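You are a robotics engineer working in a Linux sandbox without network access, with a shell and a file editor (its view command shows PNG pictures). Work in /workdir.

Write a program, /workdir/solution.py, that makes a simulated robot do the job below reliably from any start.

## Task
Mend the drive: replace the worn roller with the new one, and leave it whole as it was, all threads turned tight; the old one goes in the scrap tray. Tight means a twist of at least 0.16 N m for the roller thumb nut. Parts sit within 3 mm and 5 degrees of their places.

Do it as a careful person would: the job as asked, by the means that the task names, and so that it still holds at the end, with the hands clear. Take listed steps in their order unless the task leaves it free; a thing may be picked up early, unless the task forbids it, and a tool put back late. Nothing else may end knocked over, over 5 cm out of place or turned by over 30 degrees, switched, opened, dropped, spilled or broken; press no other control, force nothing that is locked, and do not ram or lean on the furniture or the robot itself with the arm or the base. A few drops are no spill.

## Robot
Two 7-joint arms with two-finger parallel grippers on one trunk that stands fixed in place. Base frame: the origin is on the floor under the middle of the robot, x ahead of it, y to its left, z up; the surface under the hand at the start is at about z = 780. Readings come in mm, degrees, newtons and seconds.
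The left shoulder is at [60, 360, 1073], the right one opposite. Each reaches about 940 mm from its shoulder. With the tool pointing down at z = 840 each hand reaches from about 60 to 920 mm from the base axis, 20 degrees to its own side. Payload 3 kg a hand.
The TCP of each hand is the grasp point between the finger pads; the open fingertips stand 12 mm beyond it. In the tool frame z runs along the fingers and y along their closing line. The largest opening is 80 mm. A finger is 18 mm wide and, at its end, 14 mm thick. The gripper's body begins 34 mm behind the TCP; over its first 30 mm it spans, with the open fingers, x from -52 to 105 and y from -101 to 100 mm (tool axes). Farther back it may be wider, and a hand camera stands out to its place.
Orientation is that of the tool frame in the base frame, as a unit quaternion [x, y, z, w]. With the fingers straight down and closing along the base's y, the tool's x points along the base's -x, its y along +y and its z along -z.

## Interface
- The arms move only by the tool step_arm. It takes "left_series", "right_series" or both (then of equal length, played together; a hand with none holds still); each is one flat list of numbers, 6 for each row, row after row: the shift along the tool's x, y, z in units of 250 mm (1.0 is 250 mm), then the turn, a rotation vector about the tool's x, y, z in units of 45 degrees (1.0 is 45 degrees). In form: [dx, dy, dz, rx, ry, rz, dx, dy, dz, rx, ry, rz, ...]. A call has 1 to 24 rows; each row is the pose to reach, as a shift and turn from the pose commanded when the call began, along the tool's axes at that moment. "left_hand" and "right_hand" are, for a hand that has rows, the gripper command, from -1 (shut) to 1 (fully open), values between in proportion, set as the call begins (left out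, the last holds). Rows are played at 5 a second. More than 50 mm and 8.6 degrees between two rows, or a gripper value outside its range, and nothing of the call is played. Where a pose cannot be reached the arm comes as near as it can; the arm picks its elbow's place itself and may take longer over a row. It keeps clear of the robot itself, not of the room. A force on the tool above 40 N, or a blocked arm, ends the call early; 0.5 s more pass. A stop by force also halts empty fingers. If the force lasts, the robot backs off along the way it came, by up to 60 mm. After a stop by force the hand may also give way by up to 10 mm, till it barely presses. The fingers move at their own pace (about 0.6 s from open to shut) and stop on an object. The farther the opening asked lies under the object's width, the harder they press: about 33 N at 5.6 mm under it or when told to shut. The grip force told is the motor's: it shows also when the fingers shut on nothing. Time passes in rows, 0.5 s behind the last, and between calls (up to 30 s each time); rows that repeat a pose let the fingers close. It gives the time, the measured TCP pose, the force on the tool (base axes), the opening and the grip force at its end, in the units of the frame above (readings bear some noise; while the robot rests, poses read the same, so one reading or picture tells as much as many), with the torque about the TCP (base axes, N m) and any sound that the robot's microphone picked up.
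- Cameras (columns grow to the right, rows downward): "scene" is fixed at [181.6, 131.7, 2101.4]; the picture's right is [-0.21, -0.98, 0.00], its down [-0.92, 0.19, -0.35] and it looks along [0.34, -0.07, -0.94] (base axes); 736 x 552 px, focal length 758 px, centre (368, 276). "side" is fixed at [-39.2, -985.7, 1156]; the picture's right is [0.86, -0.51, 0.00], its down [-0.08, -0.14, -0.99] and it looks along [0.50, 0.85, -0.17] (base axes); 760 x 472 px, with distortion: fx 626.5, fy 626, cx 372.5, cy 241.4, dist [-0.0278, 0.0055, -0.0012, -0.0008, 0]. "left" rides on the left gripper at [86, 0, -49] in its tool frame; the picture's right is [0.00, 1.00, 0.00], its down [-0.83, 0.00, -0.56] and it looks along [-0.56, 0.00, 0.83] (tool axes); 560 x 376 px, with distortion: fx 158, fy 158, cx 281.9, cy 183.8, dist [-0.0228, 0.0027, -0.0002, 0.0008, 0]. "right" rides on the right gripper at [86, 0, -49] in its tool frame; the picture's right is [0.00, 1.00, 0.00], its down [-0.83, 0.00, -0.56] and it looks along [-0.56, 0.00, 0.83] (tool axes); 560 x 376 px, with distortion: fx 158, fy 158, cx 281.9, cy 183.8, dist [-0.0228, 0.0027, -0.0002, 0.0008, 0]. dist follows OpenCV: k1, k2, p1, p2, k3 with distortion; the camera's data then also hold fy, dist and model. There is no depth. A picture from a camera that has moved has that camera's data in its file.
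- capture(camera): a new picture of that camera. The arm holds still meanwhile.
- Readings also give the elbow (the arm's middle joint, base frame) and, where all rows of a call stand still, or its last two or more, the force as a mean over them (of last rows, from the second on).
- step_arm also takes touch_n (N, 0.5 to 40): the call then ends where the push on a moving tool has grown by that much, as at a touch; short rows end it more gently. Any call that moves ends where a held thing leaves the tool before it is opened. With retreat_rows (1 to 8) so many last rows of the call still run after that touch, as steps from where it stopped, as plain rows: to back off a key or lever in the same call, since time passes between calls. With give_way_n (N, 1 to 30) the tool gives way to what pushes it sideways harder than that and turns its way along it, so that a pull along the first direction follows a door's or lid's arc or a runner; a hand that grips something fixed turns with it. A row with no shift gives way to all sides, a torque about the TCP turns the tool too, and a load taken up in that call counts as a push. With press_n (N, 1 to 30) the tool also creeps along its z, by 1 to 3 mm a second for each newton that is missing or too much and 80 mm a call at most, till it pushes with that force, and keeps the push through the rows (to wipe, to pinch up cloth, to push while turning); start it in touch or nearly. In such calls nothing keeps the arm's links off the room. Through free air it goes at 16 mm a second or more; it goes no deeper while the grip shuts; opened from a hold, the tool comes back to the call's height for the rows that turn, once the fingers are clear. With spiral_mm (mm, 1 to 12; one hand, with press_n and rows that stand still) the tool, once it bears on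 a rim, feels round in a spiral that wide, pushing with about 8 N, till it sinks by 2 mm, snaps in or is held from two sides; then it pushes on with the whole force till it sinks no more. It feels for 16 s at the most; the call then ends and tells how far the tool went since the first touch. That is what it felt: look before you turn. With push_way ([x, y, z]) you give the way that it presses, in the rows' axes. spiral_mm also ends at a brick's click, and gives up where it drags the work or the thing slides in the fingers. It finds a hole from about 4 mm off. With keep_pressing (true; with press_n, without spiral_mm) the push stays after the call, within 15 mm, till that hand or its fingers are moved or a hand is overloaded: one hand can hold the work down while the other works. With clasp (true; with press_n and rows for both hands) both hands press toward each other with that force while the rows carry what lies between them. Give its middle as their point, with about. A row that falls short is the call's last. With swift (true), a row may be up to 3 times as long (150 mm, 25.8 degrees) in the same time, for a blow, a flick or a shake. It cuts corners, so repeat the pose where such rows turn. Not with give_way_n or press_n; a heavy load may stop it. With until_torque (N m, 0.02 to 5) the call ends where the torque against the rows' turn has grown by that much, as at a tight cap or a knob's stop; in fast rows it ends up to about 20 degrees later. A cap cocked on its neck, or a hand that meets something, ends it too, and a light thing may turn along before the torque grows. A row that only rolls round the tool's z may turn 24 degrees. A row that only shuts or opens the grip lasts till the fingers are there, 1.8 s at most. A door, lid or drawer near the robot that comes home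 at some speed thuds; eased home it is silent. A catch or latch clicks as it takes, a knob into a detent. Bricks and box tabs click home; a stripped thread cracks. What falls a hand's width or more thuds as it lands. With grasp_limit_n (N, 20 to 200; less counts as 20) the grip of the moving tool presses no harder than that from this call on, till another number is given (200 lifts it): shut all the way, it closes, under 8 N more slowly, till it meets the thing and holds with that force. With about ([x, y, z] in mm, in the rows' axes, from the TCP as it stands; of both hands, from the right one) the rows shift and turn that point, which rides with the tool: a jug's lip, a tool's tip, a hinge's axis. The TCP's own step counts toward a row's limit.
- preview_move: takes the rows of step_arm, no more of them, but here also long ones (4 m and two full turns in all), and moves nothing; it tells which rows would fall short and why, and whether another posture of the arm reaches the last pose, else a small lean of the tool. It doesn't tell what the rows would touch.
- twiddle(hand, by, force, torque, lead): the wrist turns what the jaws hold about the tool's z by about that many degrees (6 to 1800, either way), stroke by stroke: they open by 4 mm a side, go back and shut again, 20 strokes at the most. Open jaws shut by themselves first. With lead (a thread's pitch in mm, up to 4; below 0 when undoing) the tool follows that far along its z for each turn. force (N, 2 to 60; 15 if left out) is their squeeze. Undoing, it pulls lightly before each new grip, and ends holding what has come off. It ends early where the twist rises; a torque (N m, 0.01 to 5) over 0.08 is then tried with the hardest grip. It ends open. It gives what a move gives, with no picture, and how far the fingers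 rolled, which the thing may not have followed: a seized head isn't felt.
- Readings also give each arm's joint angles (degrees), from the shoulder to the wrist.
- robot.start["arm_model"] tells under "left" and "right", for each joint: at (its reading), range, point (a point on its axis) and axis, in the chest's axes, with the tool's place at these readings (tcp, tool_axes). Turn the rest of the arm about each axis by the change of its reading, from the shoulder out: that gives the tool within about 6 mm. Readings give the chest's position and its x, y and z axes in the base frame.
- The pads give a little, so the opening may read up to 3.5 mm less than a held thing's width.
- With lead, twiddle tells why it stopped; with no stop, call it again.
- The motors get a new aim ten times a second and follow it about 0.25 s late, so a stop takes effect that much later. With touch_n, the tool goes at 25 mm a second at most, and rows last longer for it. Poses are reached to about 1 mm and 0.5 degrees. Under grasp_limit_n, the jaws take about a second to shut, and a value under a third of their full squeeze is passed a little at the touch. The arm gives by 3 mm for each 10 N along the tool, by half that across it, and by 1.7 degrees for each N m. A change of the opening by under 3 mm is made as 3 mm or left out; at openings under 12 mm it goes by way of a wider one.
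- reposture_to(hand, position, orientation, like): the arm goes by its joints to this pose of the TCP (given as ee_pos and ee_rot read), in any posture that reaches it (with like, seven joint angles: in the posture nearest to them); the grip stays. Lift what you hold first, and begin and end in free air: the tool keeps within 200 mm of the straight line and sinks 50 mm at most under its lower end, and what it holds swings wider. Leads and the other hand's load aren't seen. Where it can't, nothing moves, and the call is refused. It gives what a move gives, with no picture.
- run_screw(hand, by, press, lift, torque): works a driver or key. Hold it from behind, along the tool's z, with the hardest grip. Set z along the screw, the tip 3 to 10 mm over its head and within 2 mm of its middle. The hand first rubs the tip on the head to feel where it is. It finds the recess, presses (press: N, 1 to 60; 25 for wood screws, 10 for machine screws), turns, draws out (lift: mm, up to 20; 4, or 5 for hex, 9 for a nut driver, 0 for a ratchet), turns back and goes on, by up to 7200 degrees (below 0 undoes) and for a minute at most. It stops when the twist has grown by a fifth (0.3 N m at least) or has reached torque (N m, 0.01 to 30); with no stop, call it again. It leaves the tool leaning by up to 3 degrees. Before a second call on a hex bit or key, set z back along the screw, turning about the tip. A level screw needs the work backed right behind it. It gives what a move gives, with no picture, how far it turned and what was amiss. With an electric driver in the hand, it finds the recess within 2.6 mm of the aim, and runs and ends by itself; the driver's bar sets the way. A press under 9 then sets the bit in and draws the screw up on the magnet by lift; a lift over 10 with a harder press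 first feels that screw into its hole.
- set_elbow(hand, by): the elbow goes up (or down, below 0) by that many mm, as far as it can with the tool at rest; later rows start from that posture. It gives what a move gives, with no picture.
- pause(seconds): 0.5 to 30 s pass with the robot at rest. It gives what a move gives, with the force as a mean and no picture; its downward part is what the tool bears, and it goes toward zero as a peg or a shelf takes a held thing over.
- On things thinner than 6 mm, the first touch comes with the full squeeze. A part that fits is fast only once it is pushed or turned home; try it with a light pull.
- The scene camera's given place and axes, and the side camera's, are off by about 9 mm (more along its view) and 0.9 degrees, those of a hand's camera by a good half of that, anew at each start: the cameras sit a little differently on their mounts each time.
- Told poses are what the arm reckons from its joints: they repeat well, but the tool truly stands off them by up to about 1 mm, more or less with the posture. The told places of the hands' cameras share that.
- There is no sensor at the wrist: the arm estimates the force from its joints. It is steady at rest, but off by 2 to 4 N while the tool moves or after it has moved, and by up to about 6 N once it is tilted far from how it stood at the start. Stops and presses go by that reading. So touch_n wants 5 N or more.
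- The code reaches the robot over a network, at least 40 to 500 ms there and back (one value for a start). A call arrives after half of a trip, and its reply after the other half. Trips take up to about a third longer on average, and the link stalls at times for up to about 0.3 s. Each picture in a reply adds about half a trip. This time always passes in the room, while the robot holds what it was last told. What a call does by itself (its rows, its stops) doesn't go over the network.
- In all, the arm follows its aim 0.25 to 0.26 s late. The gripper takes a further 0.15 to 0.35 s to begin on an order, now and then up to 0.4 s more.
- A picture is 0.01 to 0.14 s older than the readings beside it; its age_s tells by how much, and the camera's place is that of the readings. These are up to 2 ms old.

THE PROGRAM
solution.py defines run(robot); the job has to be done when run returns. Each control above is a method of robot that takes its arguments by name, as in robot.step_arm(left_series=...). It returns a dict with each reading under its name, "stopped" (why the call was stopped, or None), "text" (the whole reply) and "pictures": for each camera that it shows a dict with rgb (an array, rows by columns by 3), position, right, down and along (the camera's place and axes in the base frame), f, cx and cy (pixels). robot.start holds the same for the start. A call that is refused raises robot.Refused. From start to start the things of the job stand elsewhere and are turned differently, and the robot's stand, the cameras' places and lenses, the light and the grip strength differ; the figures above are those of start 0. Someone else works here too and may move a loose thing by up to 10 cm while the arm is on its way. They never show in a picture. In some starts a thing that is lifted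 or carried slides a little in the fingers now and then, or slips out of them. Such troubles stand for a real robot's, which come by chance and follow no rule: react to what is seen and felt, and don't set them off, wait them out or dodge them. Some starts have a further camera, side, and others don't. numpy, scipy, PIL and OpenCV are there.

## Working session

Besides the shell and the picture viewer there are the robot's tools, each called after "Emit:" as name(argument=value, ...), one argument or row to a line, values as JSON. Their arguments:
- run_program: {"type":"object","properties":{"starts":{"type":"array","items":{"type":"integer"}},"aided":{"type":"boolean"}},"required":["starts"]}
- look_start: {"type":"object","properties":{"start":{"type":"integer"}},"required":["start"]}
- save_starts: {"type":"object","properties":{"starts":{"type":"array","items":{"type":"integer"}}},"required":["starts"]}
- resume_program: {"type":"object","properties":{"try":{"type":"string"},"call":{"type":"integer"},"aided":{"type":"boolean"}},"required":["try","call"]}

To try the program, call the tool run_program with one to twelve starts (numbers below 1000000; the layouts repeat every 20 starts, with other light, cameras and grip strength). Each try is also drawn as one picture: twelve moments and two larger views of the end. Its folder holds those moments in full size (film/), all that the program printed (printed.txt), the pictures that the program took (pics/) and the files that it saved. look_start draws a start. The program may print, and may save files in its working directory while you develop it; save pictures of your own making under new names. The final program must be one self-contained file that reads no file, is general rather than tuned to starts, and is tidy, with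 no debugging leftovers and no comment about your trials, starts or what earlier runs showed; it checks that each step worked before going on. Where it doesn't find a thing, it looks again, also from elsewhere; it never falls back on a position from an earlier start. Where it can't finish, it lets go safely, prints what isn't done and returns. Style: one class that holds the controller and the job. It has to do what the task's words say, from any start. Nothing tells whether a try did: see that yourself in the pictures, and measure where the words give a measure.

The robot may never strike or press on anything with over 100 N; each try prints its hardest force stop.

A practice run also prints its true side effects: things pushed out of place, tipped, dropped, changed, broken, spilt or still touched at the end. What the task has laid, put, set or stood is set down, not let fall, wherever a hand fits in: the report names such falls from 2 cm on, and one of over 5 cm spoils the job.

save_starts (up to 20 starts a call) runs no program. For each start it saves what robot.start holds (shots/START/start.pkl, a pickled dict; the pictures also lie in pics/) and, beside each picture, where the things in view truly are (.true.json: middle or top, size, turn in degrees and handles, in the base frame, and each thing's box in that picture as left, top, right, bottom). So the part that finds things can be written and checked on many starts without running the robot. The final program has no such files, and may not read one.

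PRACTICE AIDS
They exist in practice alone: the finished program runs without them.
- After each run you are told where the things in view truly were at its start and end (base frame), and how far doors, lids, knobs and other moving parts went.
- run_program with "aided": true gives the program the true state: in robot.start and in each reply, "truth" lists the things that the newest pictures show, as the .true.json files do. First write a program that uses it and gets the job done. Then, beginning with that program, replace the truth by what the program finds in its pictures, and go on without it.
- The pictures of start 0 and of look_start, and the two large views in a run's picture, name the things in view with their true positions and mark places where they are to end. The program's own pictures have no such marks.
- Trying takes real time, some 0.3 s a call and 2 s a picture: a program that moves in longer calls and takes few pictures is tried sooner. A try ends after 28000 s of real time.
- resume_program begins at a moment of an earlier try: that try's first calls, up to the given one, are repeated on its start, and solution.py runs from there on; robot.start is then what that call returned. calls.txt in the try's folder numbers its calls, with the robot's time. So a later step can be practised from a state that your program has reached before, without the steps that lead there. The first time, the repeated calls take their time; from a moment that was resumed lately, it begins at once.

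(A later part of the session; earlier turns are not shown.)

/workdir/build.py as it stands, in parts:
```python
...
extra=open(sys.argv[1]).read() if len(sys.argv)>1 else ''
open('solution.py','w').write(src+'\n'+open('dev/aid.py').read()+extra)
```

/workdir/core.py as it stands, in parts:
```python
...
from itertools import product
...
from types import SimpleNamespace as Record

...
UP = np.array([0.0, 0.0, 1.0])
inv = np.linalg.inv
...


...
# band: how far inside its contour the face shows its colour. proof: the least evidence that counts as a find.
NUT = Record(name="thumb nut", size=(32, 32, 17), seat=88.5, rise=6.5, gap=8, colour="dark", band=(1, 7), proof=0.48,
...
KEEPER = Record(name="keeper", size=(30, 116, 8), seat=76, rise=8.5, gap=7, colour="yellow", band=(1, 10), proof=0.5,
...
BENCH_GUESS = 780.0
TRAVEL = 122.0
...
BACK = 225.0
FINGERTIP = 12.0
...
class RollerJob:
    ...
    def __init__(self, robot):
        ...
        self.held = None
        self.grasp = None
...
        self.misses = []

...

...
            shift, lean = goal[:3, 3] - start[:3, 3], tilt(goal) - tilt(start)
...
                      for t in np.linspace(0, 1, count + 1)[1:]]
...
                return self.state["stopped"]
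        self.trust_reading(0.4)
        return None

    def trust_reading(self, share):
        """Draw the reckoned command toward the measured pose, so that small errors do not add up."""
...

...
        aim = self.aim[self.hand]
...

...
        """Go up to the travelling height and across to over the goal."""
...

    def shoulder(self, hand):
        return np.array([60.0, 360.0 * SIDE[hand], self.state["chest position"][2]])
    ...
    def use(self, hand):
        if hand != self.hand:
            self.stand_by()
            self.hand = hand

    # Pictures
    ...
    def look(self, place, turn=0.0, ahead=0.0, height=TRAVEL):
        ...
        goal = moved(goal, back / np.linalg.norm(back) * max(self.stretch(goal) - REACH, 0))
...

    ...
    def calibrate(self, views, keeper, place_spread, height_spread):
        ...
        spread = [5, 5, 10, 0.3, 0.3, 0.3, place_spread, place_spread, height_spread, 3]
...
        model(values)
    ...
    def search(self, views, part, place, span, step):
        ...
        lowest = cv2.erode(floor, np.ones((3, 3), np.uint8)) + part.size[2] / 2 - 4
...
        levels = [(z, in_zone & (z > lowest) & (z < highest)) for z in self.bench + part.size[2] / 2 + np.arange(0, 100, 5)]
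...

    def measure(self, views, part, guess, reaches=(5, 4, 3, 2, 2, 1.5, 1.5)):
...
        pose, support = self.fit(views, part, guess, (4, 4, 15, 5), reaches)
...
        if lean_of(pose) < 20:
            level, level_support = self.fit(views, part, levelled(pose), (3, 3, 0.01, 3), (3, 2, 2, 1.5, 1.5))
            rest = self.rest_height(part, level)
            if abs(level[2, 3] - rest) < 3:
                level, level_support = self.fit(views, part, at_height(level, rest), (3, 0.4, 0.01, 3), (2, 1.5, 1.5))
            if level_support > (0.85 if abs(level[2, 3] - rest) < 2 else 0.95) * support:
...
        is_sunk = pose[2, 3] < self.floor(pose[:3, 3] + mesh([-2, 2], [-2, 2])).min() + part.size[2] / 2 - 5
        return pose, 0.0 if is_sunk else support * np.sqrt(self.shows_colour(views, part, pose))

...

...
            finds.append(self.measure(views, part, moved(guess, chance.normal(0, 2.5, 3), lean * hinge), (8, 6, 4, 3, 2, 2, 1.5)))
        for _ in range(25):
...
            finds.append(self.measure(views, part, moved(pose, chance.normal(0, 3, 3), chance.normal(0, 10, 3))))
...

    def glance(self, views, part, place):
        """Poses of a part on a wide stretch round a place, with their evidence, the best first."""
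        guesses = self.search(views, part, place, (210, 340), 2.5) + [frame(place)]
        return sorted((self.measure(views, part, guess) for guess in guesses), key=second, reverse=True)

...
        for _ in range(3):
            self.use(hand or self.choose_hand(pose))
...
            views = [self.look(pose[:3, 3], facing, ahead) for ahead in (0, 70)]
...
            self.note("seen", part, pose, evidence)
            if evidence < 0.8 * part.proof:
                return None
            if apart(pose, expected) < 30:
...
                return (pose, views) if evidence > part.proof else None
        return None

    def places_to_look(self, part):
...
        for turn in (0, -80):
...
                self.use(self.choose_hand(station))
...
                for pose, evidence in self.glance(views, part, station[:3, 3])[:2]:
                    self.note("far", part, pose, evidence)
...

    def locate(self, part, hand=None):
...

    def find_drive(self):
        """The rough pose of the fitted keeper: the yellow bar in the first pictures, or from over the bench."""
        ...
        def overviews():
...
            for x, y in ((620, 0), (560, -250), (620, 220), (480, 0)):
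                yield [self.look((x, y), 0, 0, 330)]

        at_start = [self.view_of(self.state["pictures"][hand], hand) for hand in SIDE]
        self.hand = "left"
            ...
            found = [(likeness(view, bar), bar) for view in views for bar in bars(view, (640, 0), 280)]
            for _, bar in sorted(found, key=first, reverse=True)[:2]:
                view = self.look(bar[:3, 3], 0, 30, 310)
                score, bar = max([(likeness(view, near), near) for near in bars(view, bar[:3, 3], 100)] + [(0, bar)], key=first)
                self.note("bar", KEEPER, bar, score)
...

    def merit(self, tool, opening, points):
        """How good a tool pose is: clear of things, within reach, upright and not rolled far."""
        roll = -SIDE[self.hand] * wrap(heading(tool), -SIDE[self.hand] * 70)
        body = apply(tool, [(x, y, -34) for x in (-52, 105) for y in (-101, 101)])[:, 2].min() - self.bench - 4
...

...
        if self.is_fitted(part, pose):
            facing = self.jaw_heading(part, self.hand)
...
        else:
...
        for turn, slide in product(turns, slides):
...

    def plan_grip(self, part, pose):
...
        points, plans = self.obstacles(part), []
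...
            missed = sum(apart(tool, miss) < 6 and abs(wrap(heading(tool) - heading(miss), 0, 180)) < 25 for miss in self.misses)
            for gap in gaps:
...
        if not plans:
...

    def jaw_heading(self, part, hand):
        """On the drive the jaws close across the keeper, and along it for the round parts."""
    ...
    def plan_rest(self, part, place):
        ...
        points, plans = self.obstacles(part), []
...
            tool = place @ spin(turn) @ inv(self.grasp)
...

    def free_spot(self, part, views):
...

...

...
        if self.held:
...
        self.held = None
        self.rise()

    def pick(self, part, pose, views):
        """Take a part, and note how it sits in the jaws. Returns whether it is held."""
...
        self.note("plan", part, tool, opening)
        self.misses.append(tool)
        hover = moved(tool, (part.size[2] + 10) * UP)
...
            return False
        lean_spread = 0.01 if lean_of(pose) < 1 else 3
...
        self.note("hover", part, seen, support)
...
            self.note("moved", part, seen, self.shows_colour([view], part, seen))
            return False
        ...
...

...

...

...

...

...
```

View /workdir/v/a.png

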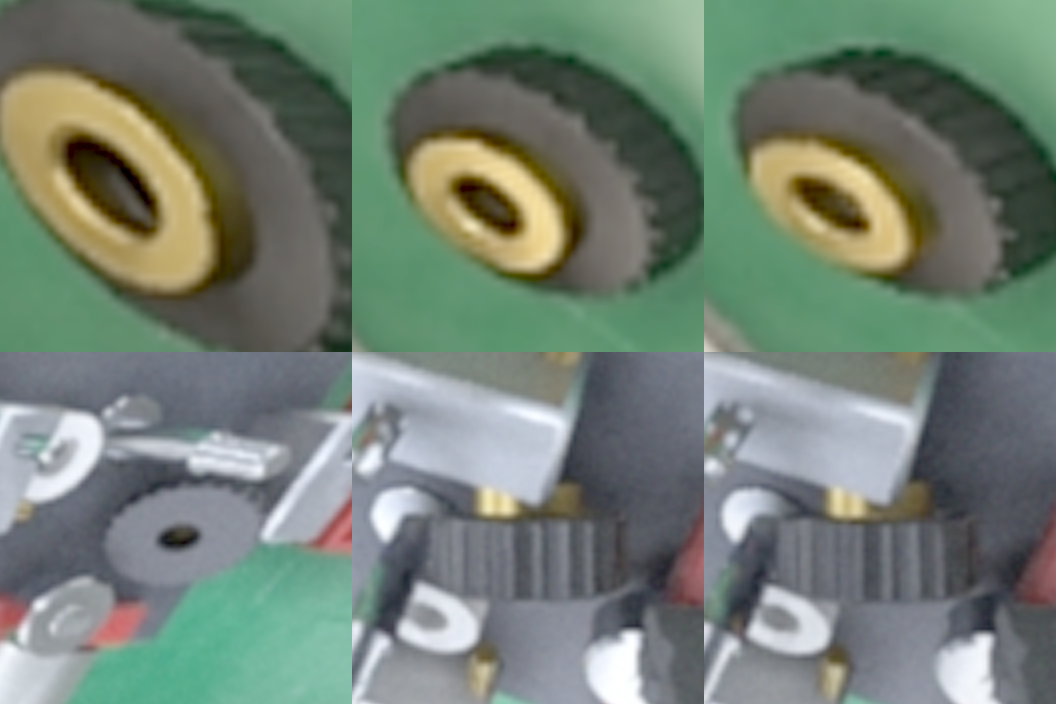

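```bash
cd /workdir && cp core.py dev/core_v2.py && python - <<'EOF'
from ed import Ed
e=Ed()
e.sub('band=(1, 12), proof=0.42,\n             outline=disc(16, -2.5, 8.2, [3.8]))',
      'band=(1, 7), proof=0.48,\n             outline=np.concatenate([disc(16, -2.5, 8.2, []), circle(3.8, 8.2, 1), circle(3.8, -8.5, -1), circle(9, -8.5, -1)]))')
e.sub('TRAVEL = 122.0\n','TRAVEL = 122.0\nLOW_TRAVEL = 62.0\n')
e.sub('''        self.grasp = None
        self.misses''','''        self.grasp = None
        self.width = 0.0
        self.misses''')

e.between('    def move(self','    def trust_reading','''    def move(self, *goals, step=45.0, opening=None, **options):
        """Go straight from pose to pose, rolling the way that the wrist allows. Returns why it stopped early, or None."""
        start, side, poses = self.aim[self.hand], SIDE[self.hand], []
        facing = wrap(heading(start), side * (self.reading("joint angles")[6] - 25))
        for goal in goals:
            roll = wrap(heading(goal) - facing)
            roll = roll if abs(roll) < 3 else wrap(heading(goal), -side * 70) - facing
            shift, lean = goal[:3, 3] - start[:3, 3], tilt(goal) - tilt(start)
            count = int(max(np.linalg.norm(shift) / step, (abs(roll) + np.linalg.norm(lean)) / 8.2) + 0.99)
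            poses += [frame(start[:3, 3] + t * shift, tilt(start) + t * lean) @ spin(facing + t * roll) @ DOWN
                      for t in np.linspace(0, 1, count + 1)[1:]]
            start, facing = goal, facing + roll
        for i in range(0, len(poses), 24):
            if self.play(poses[i:i + 24], opening, **options):
                return self.state["stopped"]
        self.trust_reading(0.4)
        return None

''')
e.between('    def rise(self','    def shoulder','''    def rise(self, height=TRAVEL):
        aim = self.aim[self.hand]
        return self.move(at_height(aim, max(aim[2, 3], self.bench + height)))

    def travel(self, goal, opening=None):
        """Go up to the travelling height and across to over the goal."""
        return self.rise() or self.move(at_height(goal, max(goal[2, 3], self.bench + TRAVEL)), opening=opening)

''')
e.sub('''        self.travel(goal, opening=None if self.held else 80)
        return self.snap()''','''        self.travel(goal)
        return self.snap(None if self.held else 80)''')
e.sub('''    def snap(self):
        self.play([self.aim[self.hand]])
''','''    def snap(self, opening=None):
        self.play([self.aim[self.hand]], opening)
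''')

e.between('    def measure(self','    def glance(self','''    def measure(self, views, part, guess, reaches=(5, 4, 3, 2, 2, 1.5, 1.5)):
        """Fit a part from a guess, lying flat if that explains the edges as well. Returns the pose and its evidence."""
        pose, support = self.fit(views, part, guess, (4, 4, 15, 5), reaches)
        if part is NUT:
            other = pose @ frame(5.7 * UP) @ DOWN
            pose = min(pose, other, key=lambda one: abs(one[2, 3] - self.rest_height(NUT, one)) if apart(one, self.drive) > 130 else -one[2, 2])
            pose, support = self.fit(views, part, pose, (2, 2, 5, 5), (2, 1.5))
        if lean_of(pose) < 20:
            level, level_support = self.fit(views, part, levelled(pose), (3, 3, 0.01, 3), (3, 2, 2, 1.5, 1.5))
            rest = self.rest_height(part, level)
            if abs(level[2, 3] - rest) < 3:
                level, level_support = self.fit(views, part, at_height(level, rest), (3, 0.4, 0.01, 3), (2, 1.5, 1.5))
            if level_support > (0.85 if abs(level[2, 3] - rest) < 2 else 0.95) * support:
                pose, support = levelled(level), level_support
        pose = pose @ DOWN if pose[2, 2] < 0 and part is not NUT else pose
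        is_sunk = pose[2, 3] < self.floor(pose[:3, 3] + mesh([-2, 2], [-2, 2])).min() + part.size[2] / 2 - 5
        return pose, 0.0 if is_sunk else support * np.sqrt(self.shows_colour(views, part, pose))

    def lies_flat(self, part, pose):
        return lean_of(pose) < 1 and abs(pose[2, 3] - self.rest_height(part, pose)) < 3

    def tumble(self, views, part, guesses):
        """The best find among guesses that are each tried leaning every way."""
        chance, finds = np.random.default_rng(0), [self.measure(views, part, guess) for guess in guesses]
        for guess, lean in product(guesses, np.linspace(10, 90, 30)):
            hinge = spin(chance.uniform(0, 360))[:3, 0] if is_round(part) else guess[:3, chance.integers(2)] * chance.choice([-1, 1])
            finds.append(self.measure(views, part, moved(guess, chance.normal(0, 2.5, 3), lean * hinge), (8, 6, 4, 3, 2, 2, 1.5)))
        for _ in range(25):
            pose, _ = max(finds, key=second)
            finds.append(self.measure(views, part, moved(pose, chance.normal(0, 3, 3), chance.normal(0, 10, 3))))
        return max(finds, key=second)

''')
e.between('    def inspect(self','    def find_drive','''    def inspect(self, part, pose, hand, is_thorough):
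        """Look closely at a place. A part that doesn't lie flat has to show the same from another side too."""
        for _ in range(3):
            self.use(hand or self.choose_hand(pose))
            facing = self.jaw_heading(part, self.hand) if self.is_on_shaft(pose) else 0
            views = [self.look(pose[:3, 3], facing, ahead) for ahead in (0, 70)]
            guesses = self.search(views, part, pose[:3, 3], (120, 160), 2) + [pose]
            expected, (pose, evidence) = pose, max((self.measure(views, part, guess) for guess in guesses), key=second)
            is_plain = self.lies_flat(part, pose) and evidence > part.proof
            if not is_plain and part is not TRAY and (is_thorough or evidence > 0.7 * part.proof):
                pose, evidence = self.tumble(views, part, guesses if is_thorough else [pose])
            self.note("seen", part, pose, evidence)
            if evidence < 0.8 * part.proof:
                return None
            if apart(pose, expected) < 30:
                if not is_plain:
                    views = [self.look(pose[:3, 3], facing - 80 * SIDE[self.hand], ahead) for ahead in (70, 0)] + views
                    pose, evidence = max(self.measure(views, part, pose), self.measure(views, part, pose, (8, 6, 4, 3, 2, 1.5)), key=second)
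                    self.note("again", part, pose, evidence)
                return (pose, views) if evidence > part.proof else None
        return None

    def places_to_look(self, part):
        """Where the part was last, then what looks like it from high over the bench; then all that more thoroughly."""
        places = [self.where[part.name]] if part.name in self.where else []
        yield from ((place, False) for place in places)
        for turn in (0, -80):
            for x, y in ((40, -60), (60, -300), (60, 200)):
                station = self.drive @ frame((x, y, 0))
                self.use(self.choose_hand(station))
                views = [self.look(station[:3, 3], turn * SIDE[self.hand], ahead, 240) for ahead in (-30, 70)]
                for pose, evidence in self.glance(views, part, station[:3, 3])[:2]:
                    self.note("far", part, pose, evidence)
                    if evidence > 0.4 * part.proof:
                        places.append(pose)
                    if evidence > 0.9 * part.proof:
                        yield pose, False
            while places:
                yield places.pop(0), True

    def locate(self, part, hand=None):
        """Find a part and measure it from close by. Returns its pose and the pictures."""
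        for pose, is_thorough in self.places_to_look(part):
            found = self.inspect(part, pose, hand, is_thorough)
            if found:
                self.where[part.name] = found[0]
                return found
        raise GaveUp(f"the {part.name} was not found")

''')
e.sub('key=lambda find: -find[1])\n\n    def inspect','key=second, reverse=True)\n\n    def inspect')
e.sub('inv = np.linalg.inv\n','inv = np.linalg.inv\nfirst, second = itemgetter(0), itemgetter(1)\n')
e.sub('from types import','from operator import itemgetter\nfrom types import')
e.sub('''        tries = [self.solve(views, model, spread, (*first, 3, 2, 2, 1.5, 1.5)) for first in ((4,), (8, 6, 4), (14, 12, 10, 8, 6, 4))]
        values, support = max(tries, key=lambda found: found[1])''','''        tries = [self.solve(views, model, spread, (*wide, 3, 2, 2, 1.5, 1.5)) for wide in ((4,), (8, 6, 4), (14, 12, 10, 8, 6, 4))]
        values, support = max(tries, key=second)''')
e.sub('            yield first\n','            yield at_start\n'); e.sub('        first = [self.view_of','        at_start = [self.view_of')
e.sub('sorted(found, key=lambda find: -find[0])[:2]','sorted(found, key=first, reverse=True)[:2]'); e.sub('[(0, bar)], key=lambda find: find[0])','[(0, bar)], key=first)')
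e.sub('in_zone = apply(inv(self.drive), grid)[..., 0] < BACK','in_zone = apply(inv(self.drive), grid)[..., 0] < BACK + 50')

e.between('    def merit(self','    def jaw_heading','''    def merit(self, tool, opening, points):
        """How good a tool pose is: clear of things, within reach, upright and not rolled far."""
        roll = -SIDE[self.hand] * wrap(heading(tool), -SIDE[self.hand] * 70)
        body = apply(tool, [(x, y, -34) for x in (-52, 105) for y in (-101, 101)])[:, 2].min() - self.bench - 4
        room = min(self.clearance(tool, opening, points), body, 9)
        return (room + 8 * min(room - 1, 0) - 0.5 * max(self.stretch(tool) - REACH, 0)
                - 0.25 * lean_of(tool) - abs(roll) / 90 - max(-85 - roll, roll - 190, 0))

    def grips(self, part, pose):
        """Ways to hold a part with the jaws closing level: upright tool pose, the part's width there, and a cost."""
        if self.is_fitted(part, pose):
            facing = self.jaw_heading(part, self.hand)
            turns = [facing if is_round(part) else wrap(heading(pose) + 90, facing, 180)]
        else:
            along = np.degrees(np.arctan2(pose[1, 1], pose[0, 1]))
            turns = range(0, 360, 10) if is_round(part) else (along, along + 180)
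        slides = (0,) if is_round(part) or self.is_fitted(part, pose) else (0, -20, 20, -38, 38)
        for turn, slide in product(turns, slides):
            slant = abs(spin(turn)[:3, 1] @ pose[:3, 2])
            width = part.size[0] * np.sqrt(1 - min(slant, 1) ** 2) + part.size[2] * slant
            if slant < 0.55 or slant > 0.94:
                yield frame(apply(pose, (0, slide, 0)), turn * UP) @ DOWN, width, 8 * min(slant, np.sqrt(1.001 - slant ** 2)) + 0.1 * abs(slide)

    def plan_grip(self, part, pose):
        """The best tool pose to take a part, the opening and the part's width. Grips that have missed count for less."""
        points, plans = self.obstacles(part), []
        gaps = [part.gap] if self.is_fitted(part, pose) else (8, 3)
        rises = [part.rise] if lean_of(pose) < 1 else (4, 8)
        for (upright, width, cost), lean, rise in product(self.grips(part, pose), (0, -8, -16, 8, 16), rises):
            tool = moved(upright @ frame(turn=(0, lean, 0)), (rise + 9 * abs(np.sin(np.radians(lean)))) * UP)
            tool = at_height(tool, max(tool[2, 3], self.bench + FINGERTIP + 0.5))
            missed = sum(apart(tool, miss) < 6 and abs(wrap(heading(tool) - heading(miss), 0, 180)) < 25 for miss in self.misses)
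            for gap in gaps:
                merit = self.merit(tool, width + 2 * gap, points) + 0.3 * gap - cost - 0.3 * rise - 10 * missed
                plans.append((merit, tool, width + 2 * gap, width))
        if not plans:
            raise GaveUp(f"the {part.name} lies so that the jaws cannot take it")
        return max(plans, key=first)[1:]

''')
e.sub('return max(plans, key=lambda plan: plan[0])[1]\n','return max(plans, key=first)[1]\n')
e.sub('plans.append((self.merit(tool, part.size[0] + 8, points), tool))','plans.append((self.merit(tool, self.width + 8, points), tool))')
e.sub('''        for turn in (0, 180) if part is KEEPER else range(0, 360, 10):
            tool = place @ spin(turn) @ inv(self.grasp)
            slant = -tilt(tool) * max(1 - 30 / max(lean_of(tool), 1), 0)
            pose = moved(place @ spin(turn), part.size[0] / 2 * np.sin(np.radians(np.linalg.norm(slant))) * UP, slant)
            tool = pose @ inv(self.grasp)
''','''        for turn, most in product((0, 180) if part is KEEPER else range(0, 360, 10), (30, 20)):
            tool = place @ spin(turn) @ inv(self.grasp)
            slant = -tilt(tool) * max(1 - most / max(lean_of(tool), 1), 0)
            pose = moved(place @ spin(turn), 0, slant)
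            sunk = place[2, 3] - part.size[2] / 2 - placed(part.outline, pose)[:, 0, 2].min()
            tool = moved(pose, max(sunk, 0) * UP) @ inv(self.grasp)
''')
e.sub('plans.append((self.merit(tool, self.width + 8, points), tool))','plans.append((self.merit(tool, self.width + 8, points) - 0.4 * lean_of(pose), tool))')

e.between('    def holds(self','    # The thumb nut','''    def holds(self):
        return abs(self.reading("grip_width") - self.width) < 3 and self.reading("grip_force") > 8

    def let_go(self):
        """Open a little and draw the hand up. A part that was held is to be sought where it left the hand."""
        if self.held:
            self.where[self.held.name] = self.tool() @ self.grasp
            self.jaws(self.width + 2 * self.held.gap + 1)
        elif self.reading("grip_force") > 8:
            self.jaws(self.reading("grip_width") + 8)
        self.held = None
        self.rise()

    def pick(self, part, pose, views):
        """Take a part, and note how it sits in the jaws. Returns whether it is held."""
        tool, opening, width = self.plan_grip(part, pose)
        self.note("plan", part, tool, opening)
        self.misses.append(tool)
        hover = moved(tool, (part.size[2] + 10) * UP)
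        is_cramped = self.clearance(hover, opening, self.obstacles(part)) < 6
        if self.travel(hover) or self.move(hover, step=25, opening=opening, **({"touch_n": 10} if is_cramped else {})):
            return False
        lean_spread = 0.01 if lean_of(pose) < 1 else 3
        view = self.snap(opening)
        seen, support = self.fit([views[-1], view], part, pose, (3, 0.4 if self.lies_flat(part, pose) else 3, lean_spread, 3))
        self.note("hover", part, seen, support)
        if apart(seen, pose) > 3 or (lean_of(pose) < 30 and self.shows_colour([view], part, seen) < 0.2):
            self.note("moved", part, seen, self.shows_colour([view], part, seen))
            return False
        is_turned = not is_round(part) and lean_of(pose) < 1
        tool = moved(tool, seen[:3, 3] - pose[:3, 3], is_turned * wrap(heading(seen) - heading(pose)) * UP)
        if not self.move(tool, step=5, touch_n=10):
            self.settle(tool, 0.7)
        if self.tool()[2, 3] > tool[2, 3] + 3.5:
            return False
        self.jaws(0)
        self.width = self.reading("grip_width")
        if not -5 - lean_of(pose) / 5 < self.width - width < 2 + lean_of(pose) / 5 or self.width < 4:
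            return False
        self.trust_reading(1.0)
        held, support = self.fit([self.snap()], part, seen, (1.5, 0.05, lean_spread, 3))
        self.note("held", part, held, support)
        if self.is_fitted(part, seen) and self.hand == "right":
            self.seats.setdefault(part.name, at_height(seen, self.bench + part.seat))
        self.held, self.grasp = part, inv(self.tool()) @ (held if held[2, 2] >= 0 else held @ DOWN)
        self.misses.pop()
        return True

    def over(self, tool):
        """A tool pose at the height for carrying: clear over the stud near the drive, and lower over the bench."""
        return at_height(tool, self.bench + np.interp(apart(tool, self.drive), (125, 190), (TRAVEL, LOW_TRAVEL)))

    def lift(self):
        """Draw the held part up, gently while it is on the drive. Returns whether it came."""
        aim = self.aim[self.hand]
        options = {"step": 5, "touch_n": 18} if apart(aim, self.drive) < 110 else {"step": 25}
        return not self.move(self.over(aim), **options) and self.holds()

    def carry(self, tool):
        """Take the held part over to a tool pose. To and from the shaft it crosses the drive in one straight stroke."""
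        start = self.aim[self.hand]
        inner, outer = sorted((start, tool), key=lambda pose: apart(pose, self.drive))
        if apart(inner, self.drive) < 60:
            gate = moved(inner, (outer[:3, 3] - inner[:3, 3]) * min(120 / max(apart(inner, outer), 1), 1))
            route = [self.over(start), at_height(gate, self.bench + TRAVEL), self.over(tool)]
        else:
            route = [at_height(pose, self.bench + TRAVEL) for pose in (start, tool)]
        return not self.move(*route) and self.holds()

    def lower(self, tool):
        """Bring the held part down to a tool pose, and on till it rests."""
        if not self.move(moved(tool, 20 * UP), step=25):
            self.move(moved(tool, -10 * UP), step=2.5, touch_n=7)

    def set_down(self, place):
        tool = self.plan_rest(self.held, place)
        if self.carry(tool):
            self.lower(tool)

    def in_hand(self):
        """The pose of the held part, which may have slid down in the jaws."""
        view, expected = self.snap(), self.tool() @ self.grasp
        fits = [self.fit([view], self.held, moved(expected, -slid * UP), (0.5, 3, 1, 1)) for slid in (-4, 0, 4, 8)]
        pose, support = max(fits, key=second)
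        self.note("in hand", self.held, pose, support)
        return pose

    def put_on_shaft(self):
        """Thread the held part on the shaft and lower it to its seat, or the nut to the start of its thread."""
        part = self.held
        goal = moved(self.seat(part), (THREAD_LENGTH if part is NUT else 0) * UP)
        turn = self.jaw_heading(part, self.hand) - heading(goal @ inv(self.grasp))
        tool = goal @ spin(180 * round(turn / 180) if part is KEEPER else turn) @ inv(self.grasp)
        if not self.carry(tool):
            return False
        self.settle(self.over(tool))
        self.move(moved(tool, -3 * UP), step=3, touch_n=8)
        for _ in range(4):
            if not self.holds():
                return False
            if self.in_hand()[2, 3] < goal[2, 3] + 2.5:
                return True
            self.play([self.aim[self.hand]] * 3, press_n=10, spiral_mm=3)
            self.note("spiral")
        return self.holds() and self.in_hand()[2, 3] < goal[2, 3] + 2.5

''')
e.sub('pose, support = max(fits, key=lambda fit: fit[1])','pose, support = max(fits, key=second)')
e.sub('if self.move(goal, 10):','if self.move(goal, step=10):')
e.sub('return self.holds(NUT)','return self.holds()'); e.sub('if self.holds(NUT):','if self.holds():')
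e.sub('self.move(moved(over, -35 * UP), 2, touch_n=7)','self.move(moved(over, -35 * UP), step=2, touch_n=7)')
e.sub('self.move(moved(self.tool(), -3 * UP), 1.5)','self.move(moved(self.tool(), -3 * UP), step=1.5)')
e.sub('''        self.note("touch %s" % self.reading("force"))\n''',''); e.sub('''        self.note("press %s" % self.reading("force"))\n''','')
e.sub('''        self.travel(over, opening=0)
''','''        self.travel(over)
''')
e.sub('''                self.set_down(spot)
        self.let_go(part)''','''                self.set_down(spot)
        self.let_go()''')
e.between('            if self.pick(part, pose, views) and self.lift() and self.carry(','        raise GaveUp(f"the {part.name} could not be laid','''            if self.pick(part, pose, views) and self.lift() and self.carry(self.plan_rest(part, tray @ inside)):
                seen, evidence = self.measure([self.snap()], TRAY, tray)
                self.note("tray", TRAY, seen, evidence)
                if evidence > 0.7 * TRAY.proof and apart(seen, tray) < 4:
                    self.lower(self.plan_rest(part, tray @ inside))
                else:
                    self.set_down(self.locate(TRAY)[0] @ inside)
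            self.let_go()
''')
e.sub('''                elif self.holds(part) and self.lift():
                    self.set_down(self.free_spot(part, views))
            self.let_go(part)''','''                elif self.holds() and self.lift():
                    self.set_down(self.free_spot(part, views))
            self.let_go()''')
e.sub('''            if part is NUT and self.is_on_shaft(pose) and lean_of''','''            if pose[2, 2] < -0.99:
                raise GaveUp("the thumb nut lies upside down")
            if part is NUT and self.is_on_shaft(pose) and lean_of''')
e.between('        part = self.held\n        if part and','        self.stand_by()\n\n    def run','''        if self.held and self.holds() and self.lift():
            try:
                self.set_down(self.free_spot(self.held, []))
            except GaveUp:
                self.move(at_height(self.aim[self.hand], self.bench), step=3, touch_n=7)
        self.let_go()
''')
e.save()
a=Ed('dev/aid.py'); a.sub("def snap(self):\n        self.play([self.aim[self.hand]])","def snap(self, opening=None):\n        self.play([self.aim[self.hand]], opening)"); a.save()
import re
s=open('dev/drop.py').read().replace('self.let_go(part)','self.let_go()').replace('job.let_go(job.held)','job.let_go()'); open('dev/drop.py','w').write(s)
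s=open('summ.py').read().replace('(seen|far|','(seen|again|far|'); open('summ.py','w').write(s)
EOF
python build.py && python -m pyflakes jobmod.py 2>/dev/null; grep -n "holds(part\|let_go(part\|lambda" core.py; cat > t8.py <<'EOF'
from off import *
for run,idx,part in (('012_4',[55,56],NEW),('012_13',[98,99],SPACER),('012_13',[192,193],KEEPER),('012_13',[212,213],KEEPER),('012_16',[76,77],SPACER),('012_16',[101,102],KEEPER),('012_16',[139,140],NUT),('011_12',[72,73],SPACER),('011_12',[54,55],NEW),('010',[17,18],NUT),('010',[12,13],NUT)):
    L=lg.load(run); j,vs=views_for(L,idx); t=true(L[idx[-1]],part); t0=time.time()
    g=j.search(vs,part,np.array(t['centre'])+[5,5,0],(120,160),2)+([j.seat(NUT)] if run=='010' else [])
    p,ev=max((j.measure(vs,part,x) for x in g),key=second); p2,ev2=j.tumble(vs,part,[p]); t1=time.time()
    try:
        tool,op,w=j.plan_grip(part,p2); plan='h%.0f lean%.0f op%.0f w%.0f z%.0f clr%.1f'%(heading(tool),lean_of(tool),op,w,tool[2,3],j.clearance(tool,op,j.obstacles(part)))
    except GaveUp as x: plan=str(x)
    print(run,part.name,'true t',t['tilt'],'| d%.1f t%.0f e%.2f | d%.1f t%.0f zz%.1f e%.2f |'%(np.linalg.norm(p[:3,3]-t['centre']),lean_of(p),ev,np.linalg.norm(p2[:3,3]-t['centre']),lean_of(p2),p2[2,2],ev2),plan,'%.1fs %.1fs'%(t1-t0,time.time()-t1))
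EOF
python t8.py
```

```text
503:            pose = min(pose, other, key=lambda one: abs(one[2, 3] - self.rest_height(NUT, one)) if apart(one, self.drive) > 130 else -one[2, 2])
793:        inner, outer = sorted((start, tool), key=lambda pose: apart(pose, self.drive))
012_4 new roller true t 152 | d2.9 t13 e0.45 | d1.7 t26 zz0.9 e0.71 | h80 lean16 op57 w41 z854 clr-0.3 1.3s 1.0s
012_13 spacer true t 0 | d1.7 t0 e0.84 | d1.6 t0 zz1.0 e0.85 | h20 lean0 op40 w24 z840 clr-19.8 1.2s 0.5s
012_13 keeper true t 13 | d1.0 t13 e0.95 | d1.0 t13 zz1.0 e0.95 | h-7 lean16 op46 w30 z854 clr-7.1 2.2s 0.3s
012_13 keeper true t 11 | d3.2 t6 e0.48 | d1.8 t11 zz1.0 e0.58 | h-81 lean0 op47 w31 z861 clr11.2 2.1s 0.3s
012_16 spacer true t 0 | d136.4 t0 e0.77 | d136.9 t1 zz1.0 e0.91 | h10 lean16 op40 w24 z843 clr-18.4 1.2s 1.1s
012_16 keeper true t 84 | d23.6 t16 e0.30 | d2.7 t88 zz0.0 e0.43 | h-29 lean8 op25 w9 z867 clr1.6 2.0s 0.3s
012_16 thumb nut true t 48 | d161.0 t8 e0.48 | d161.1 t8 zz1.0 e0.48 | h-80 lean16 op48 w32 z810 clr1.4 1.3s 1.0s
011_12 spacer true t 0 | d1.0 t0 e0.64 | d0.9 t0 zz1.0 e0.65 | h0 lean0 op38 w24 z858 clr1.4 1.1s 0.0s
011_12 new roller true t 10 | d1.1 t13 e0.89 | d1.2 t13 zz1.0 e0.89 | h-0 lean8 op56 w40 z796 clr4.5 1.4s 0.9s
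010 thumb nut true t 0 | d1.3 t0 e0.90 | d1.3 t0 zz1.0 e0.90 | h-0 lean0 op48 w32 z795 clr47.5 1.5s 0.4s
010 thumb nut true t 0 | d0.5 t0 e0.63 | d0.6 t0 zz1.0 e0.63 | h0 lean0 op48 w32 z876 clr6.2 1.3s 0.0s
```

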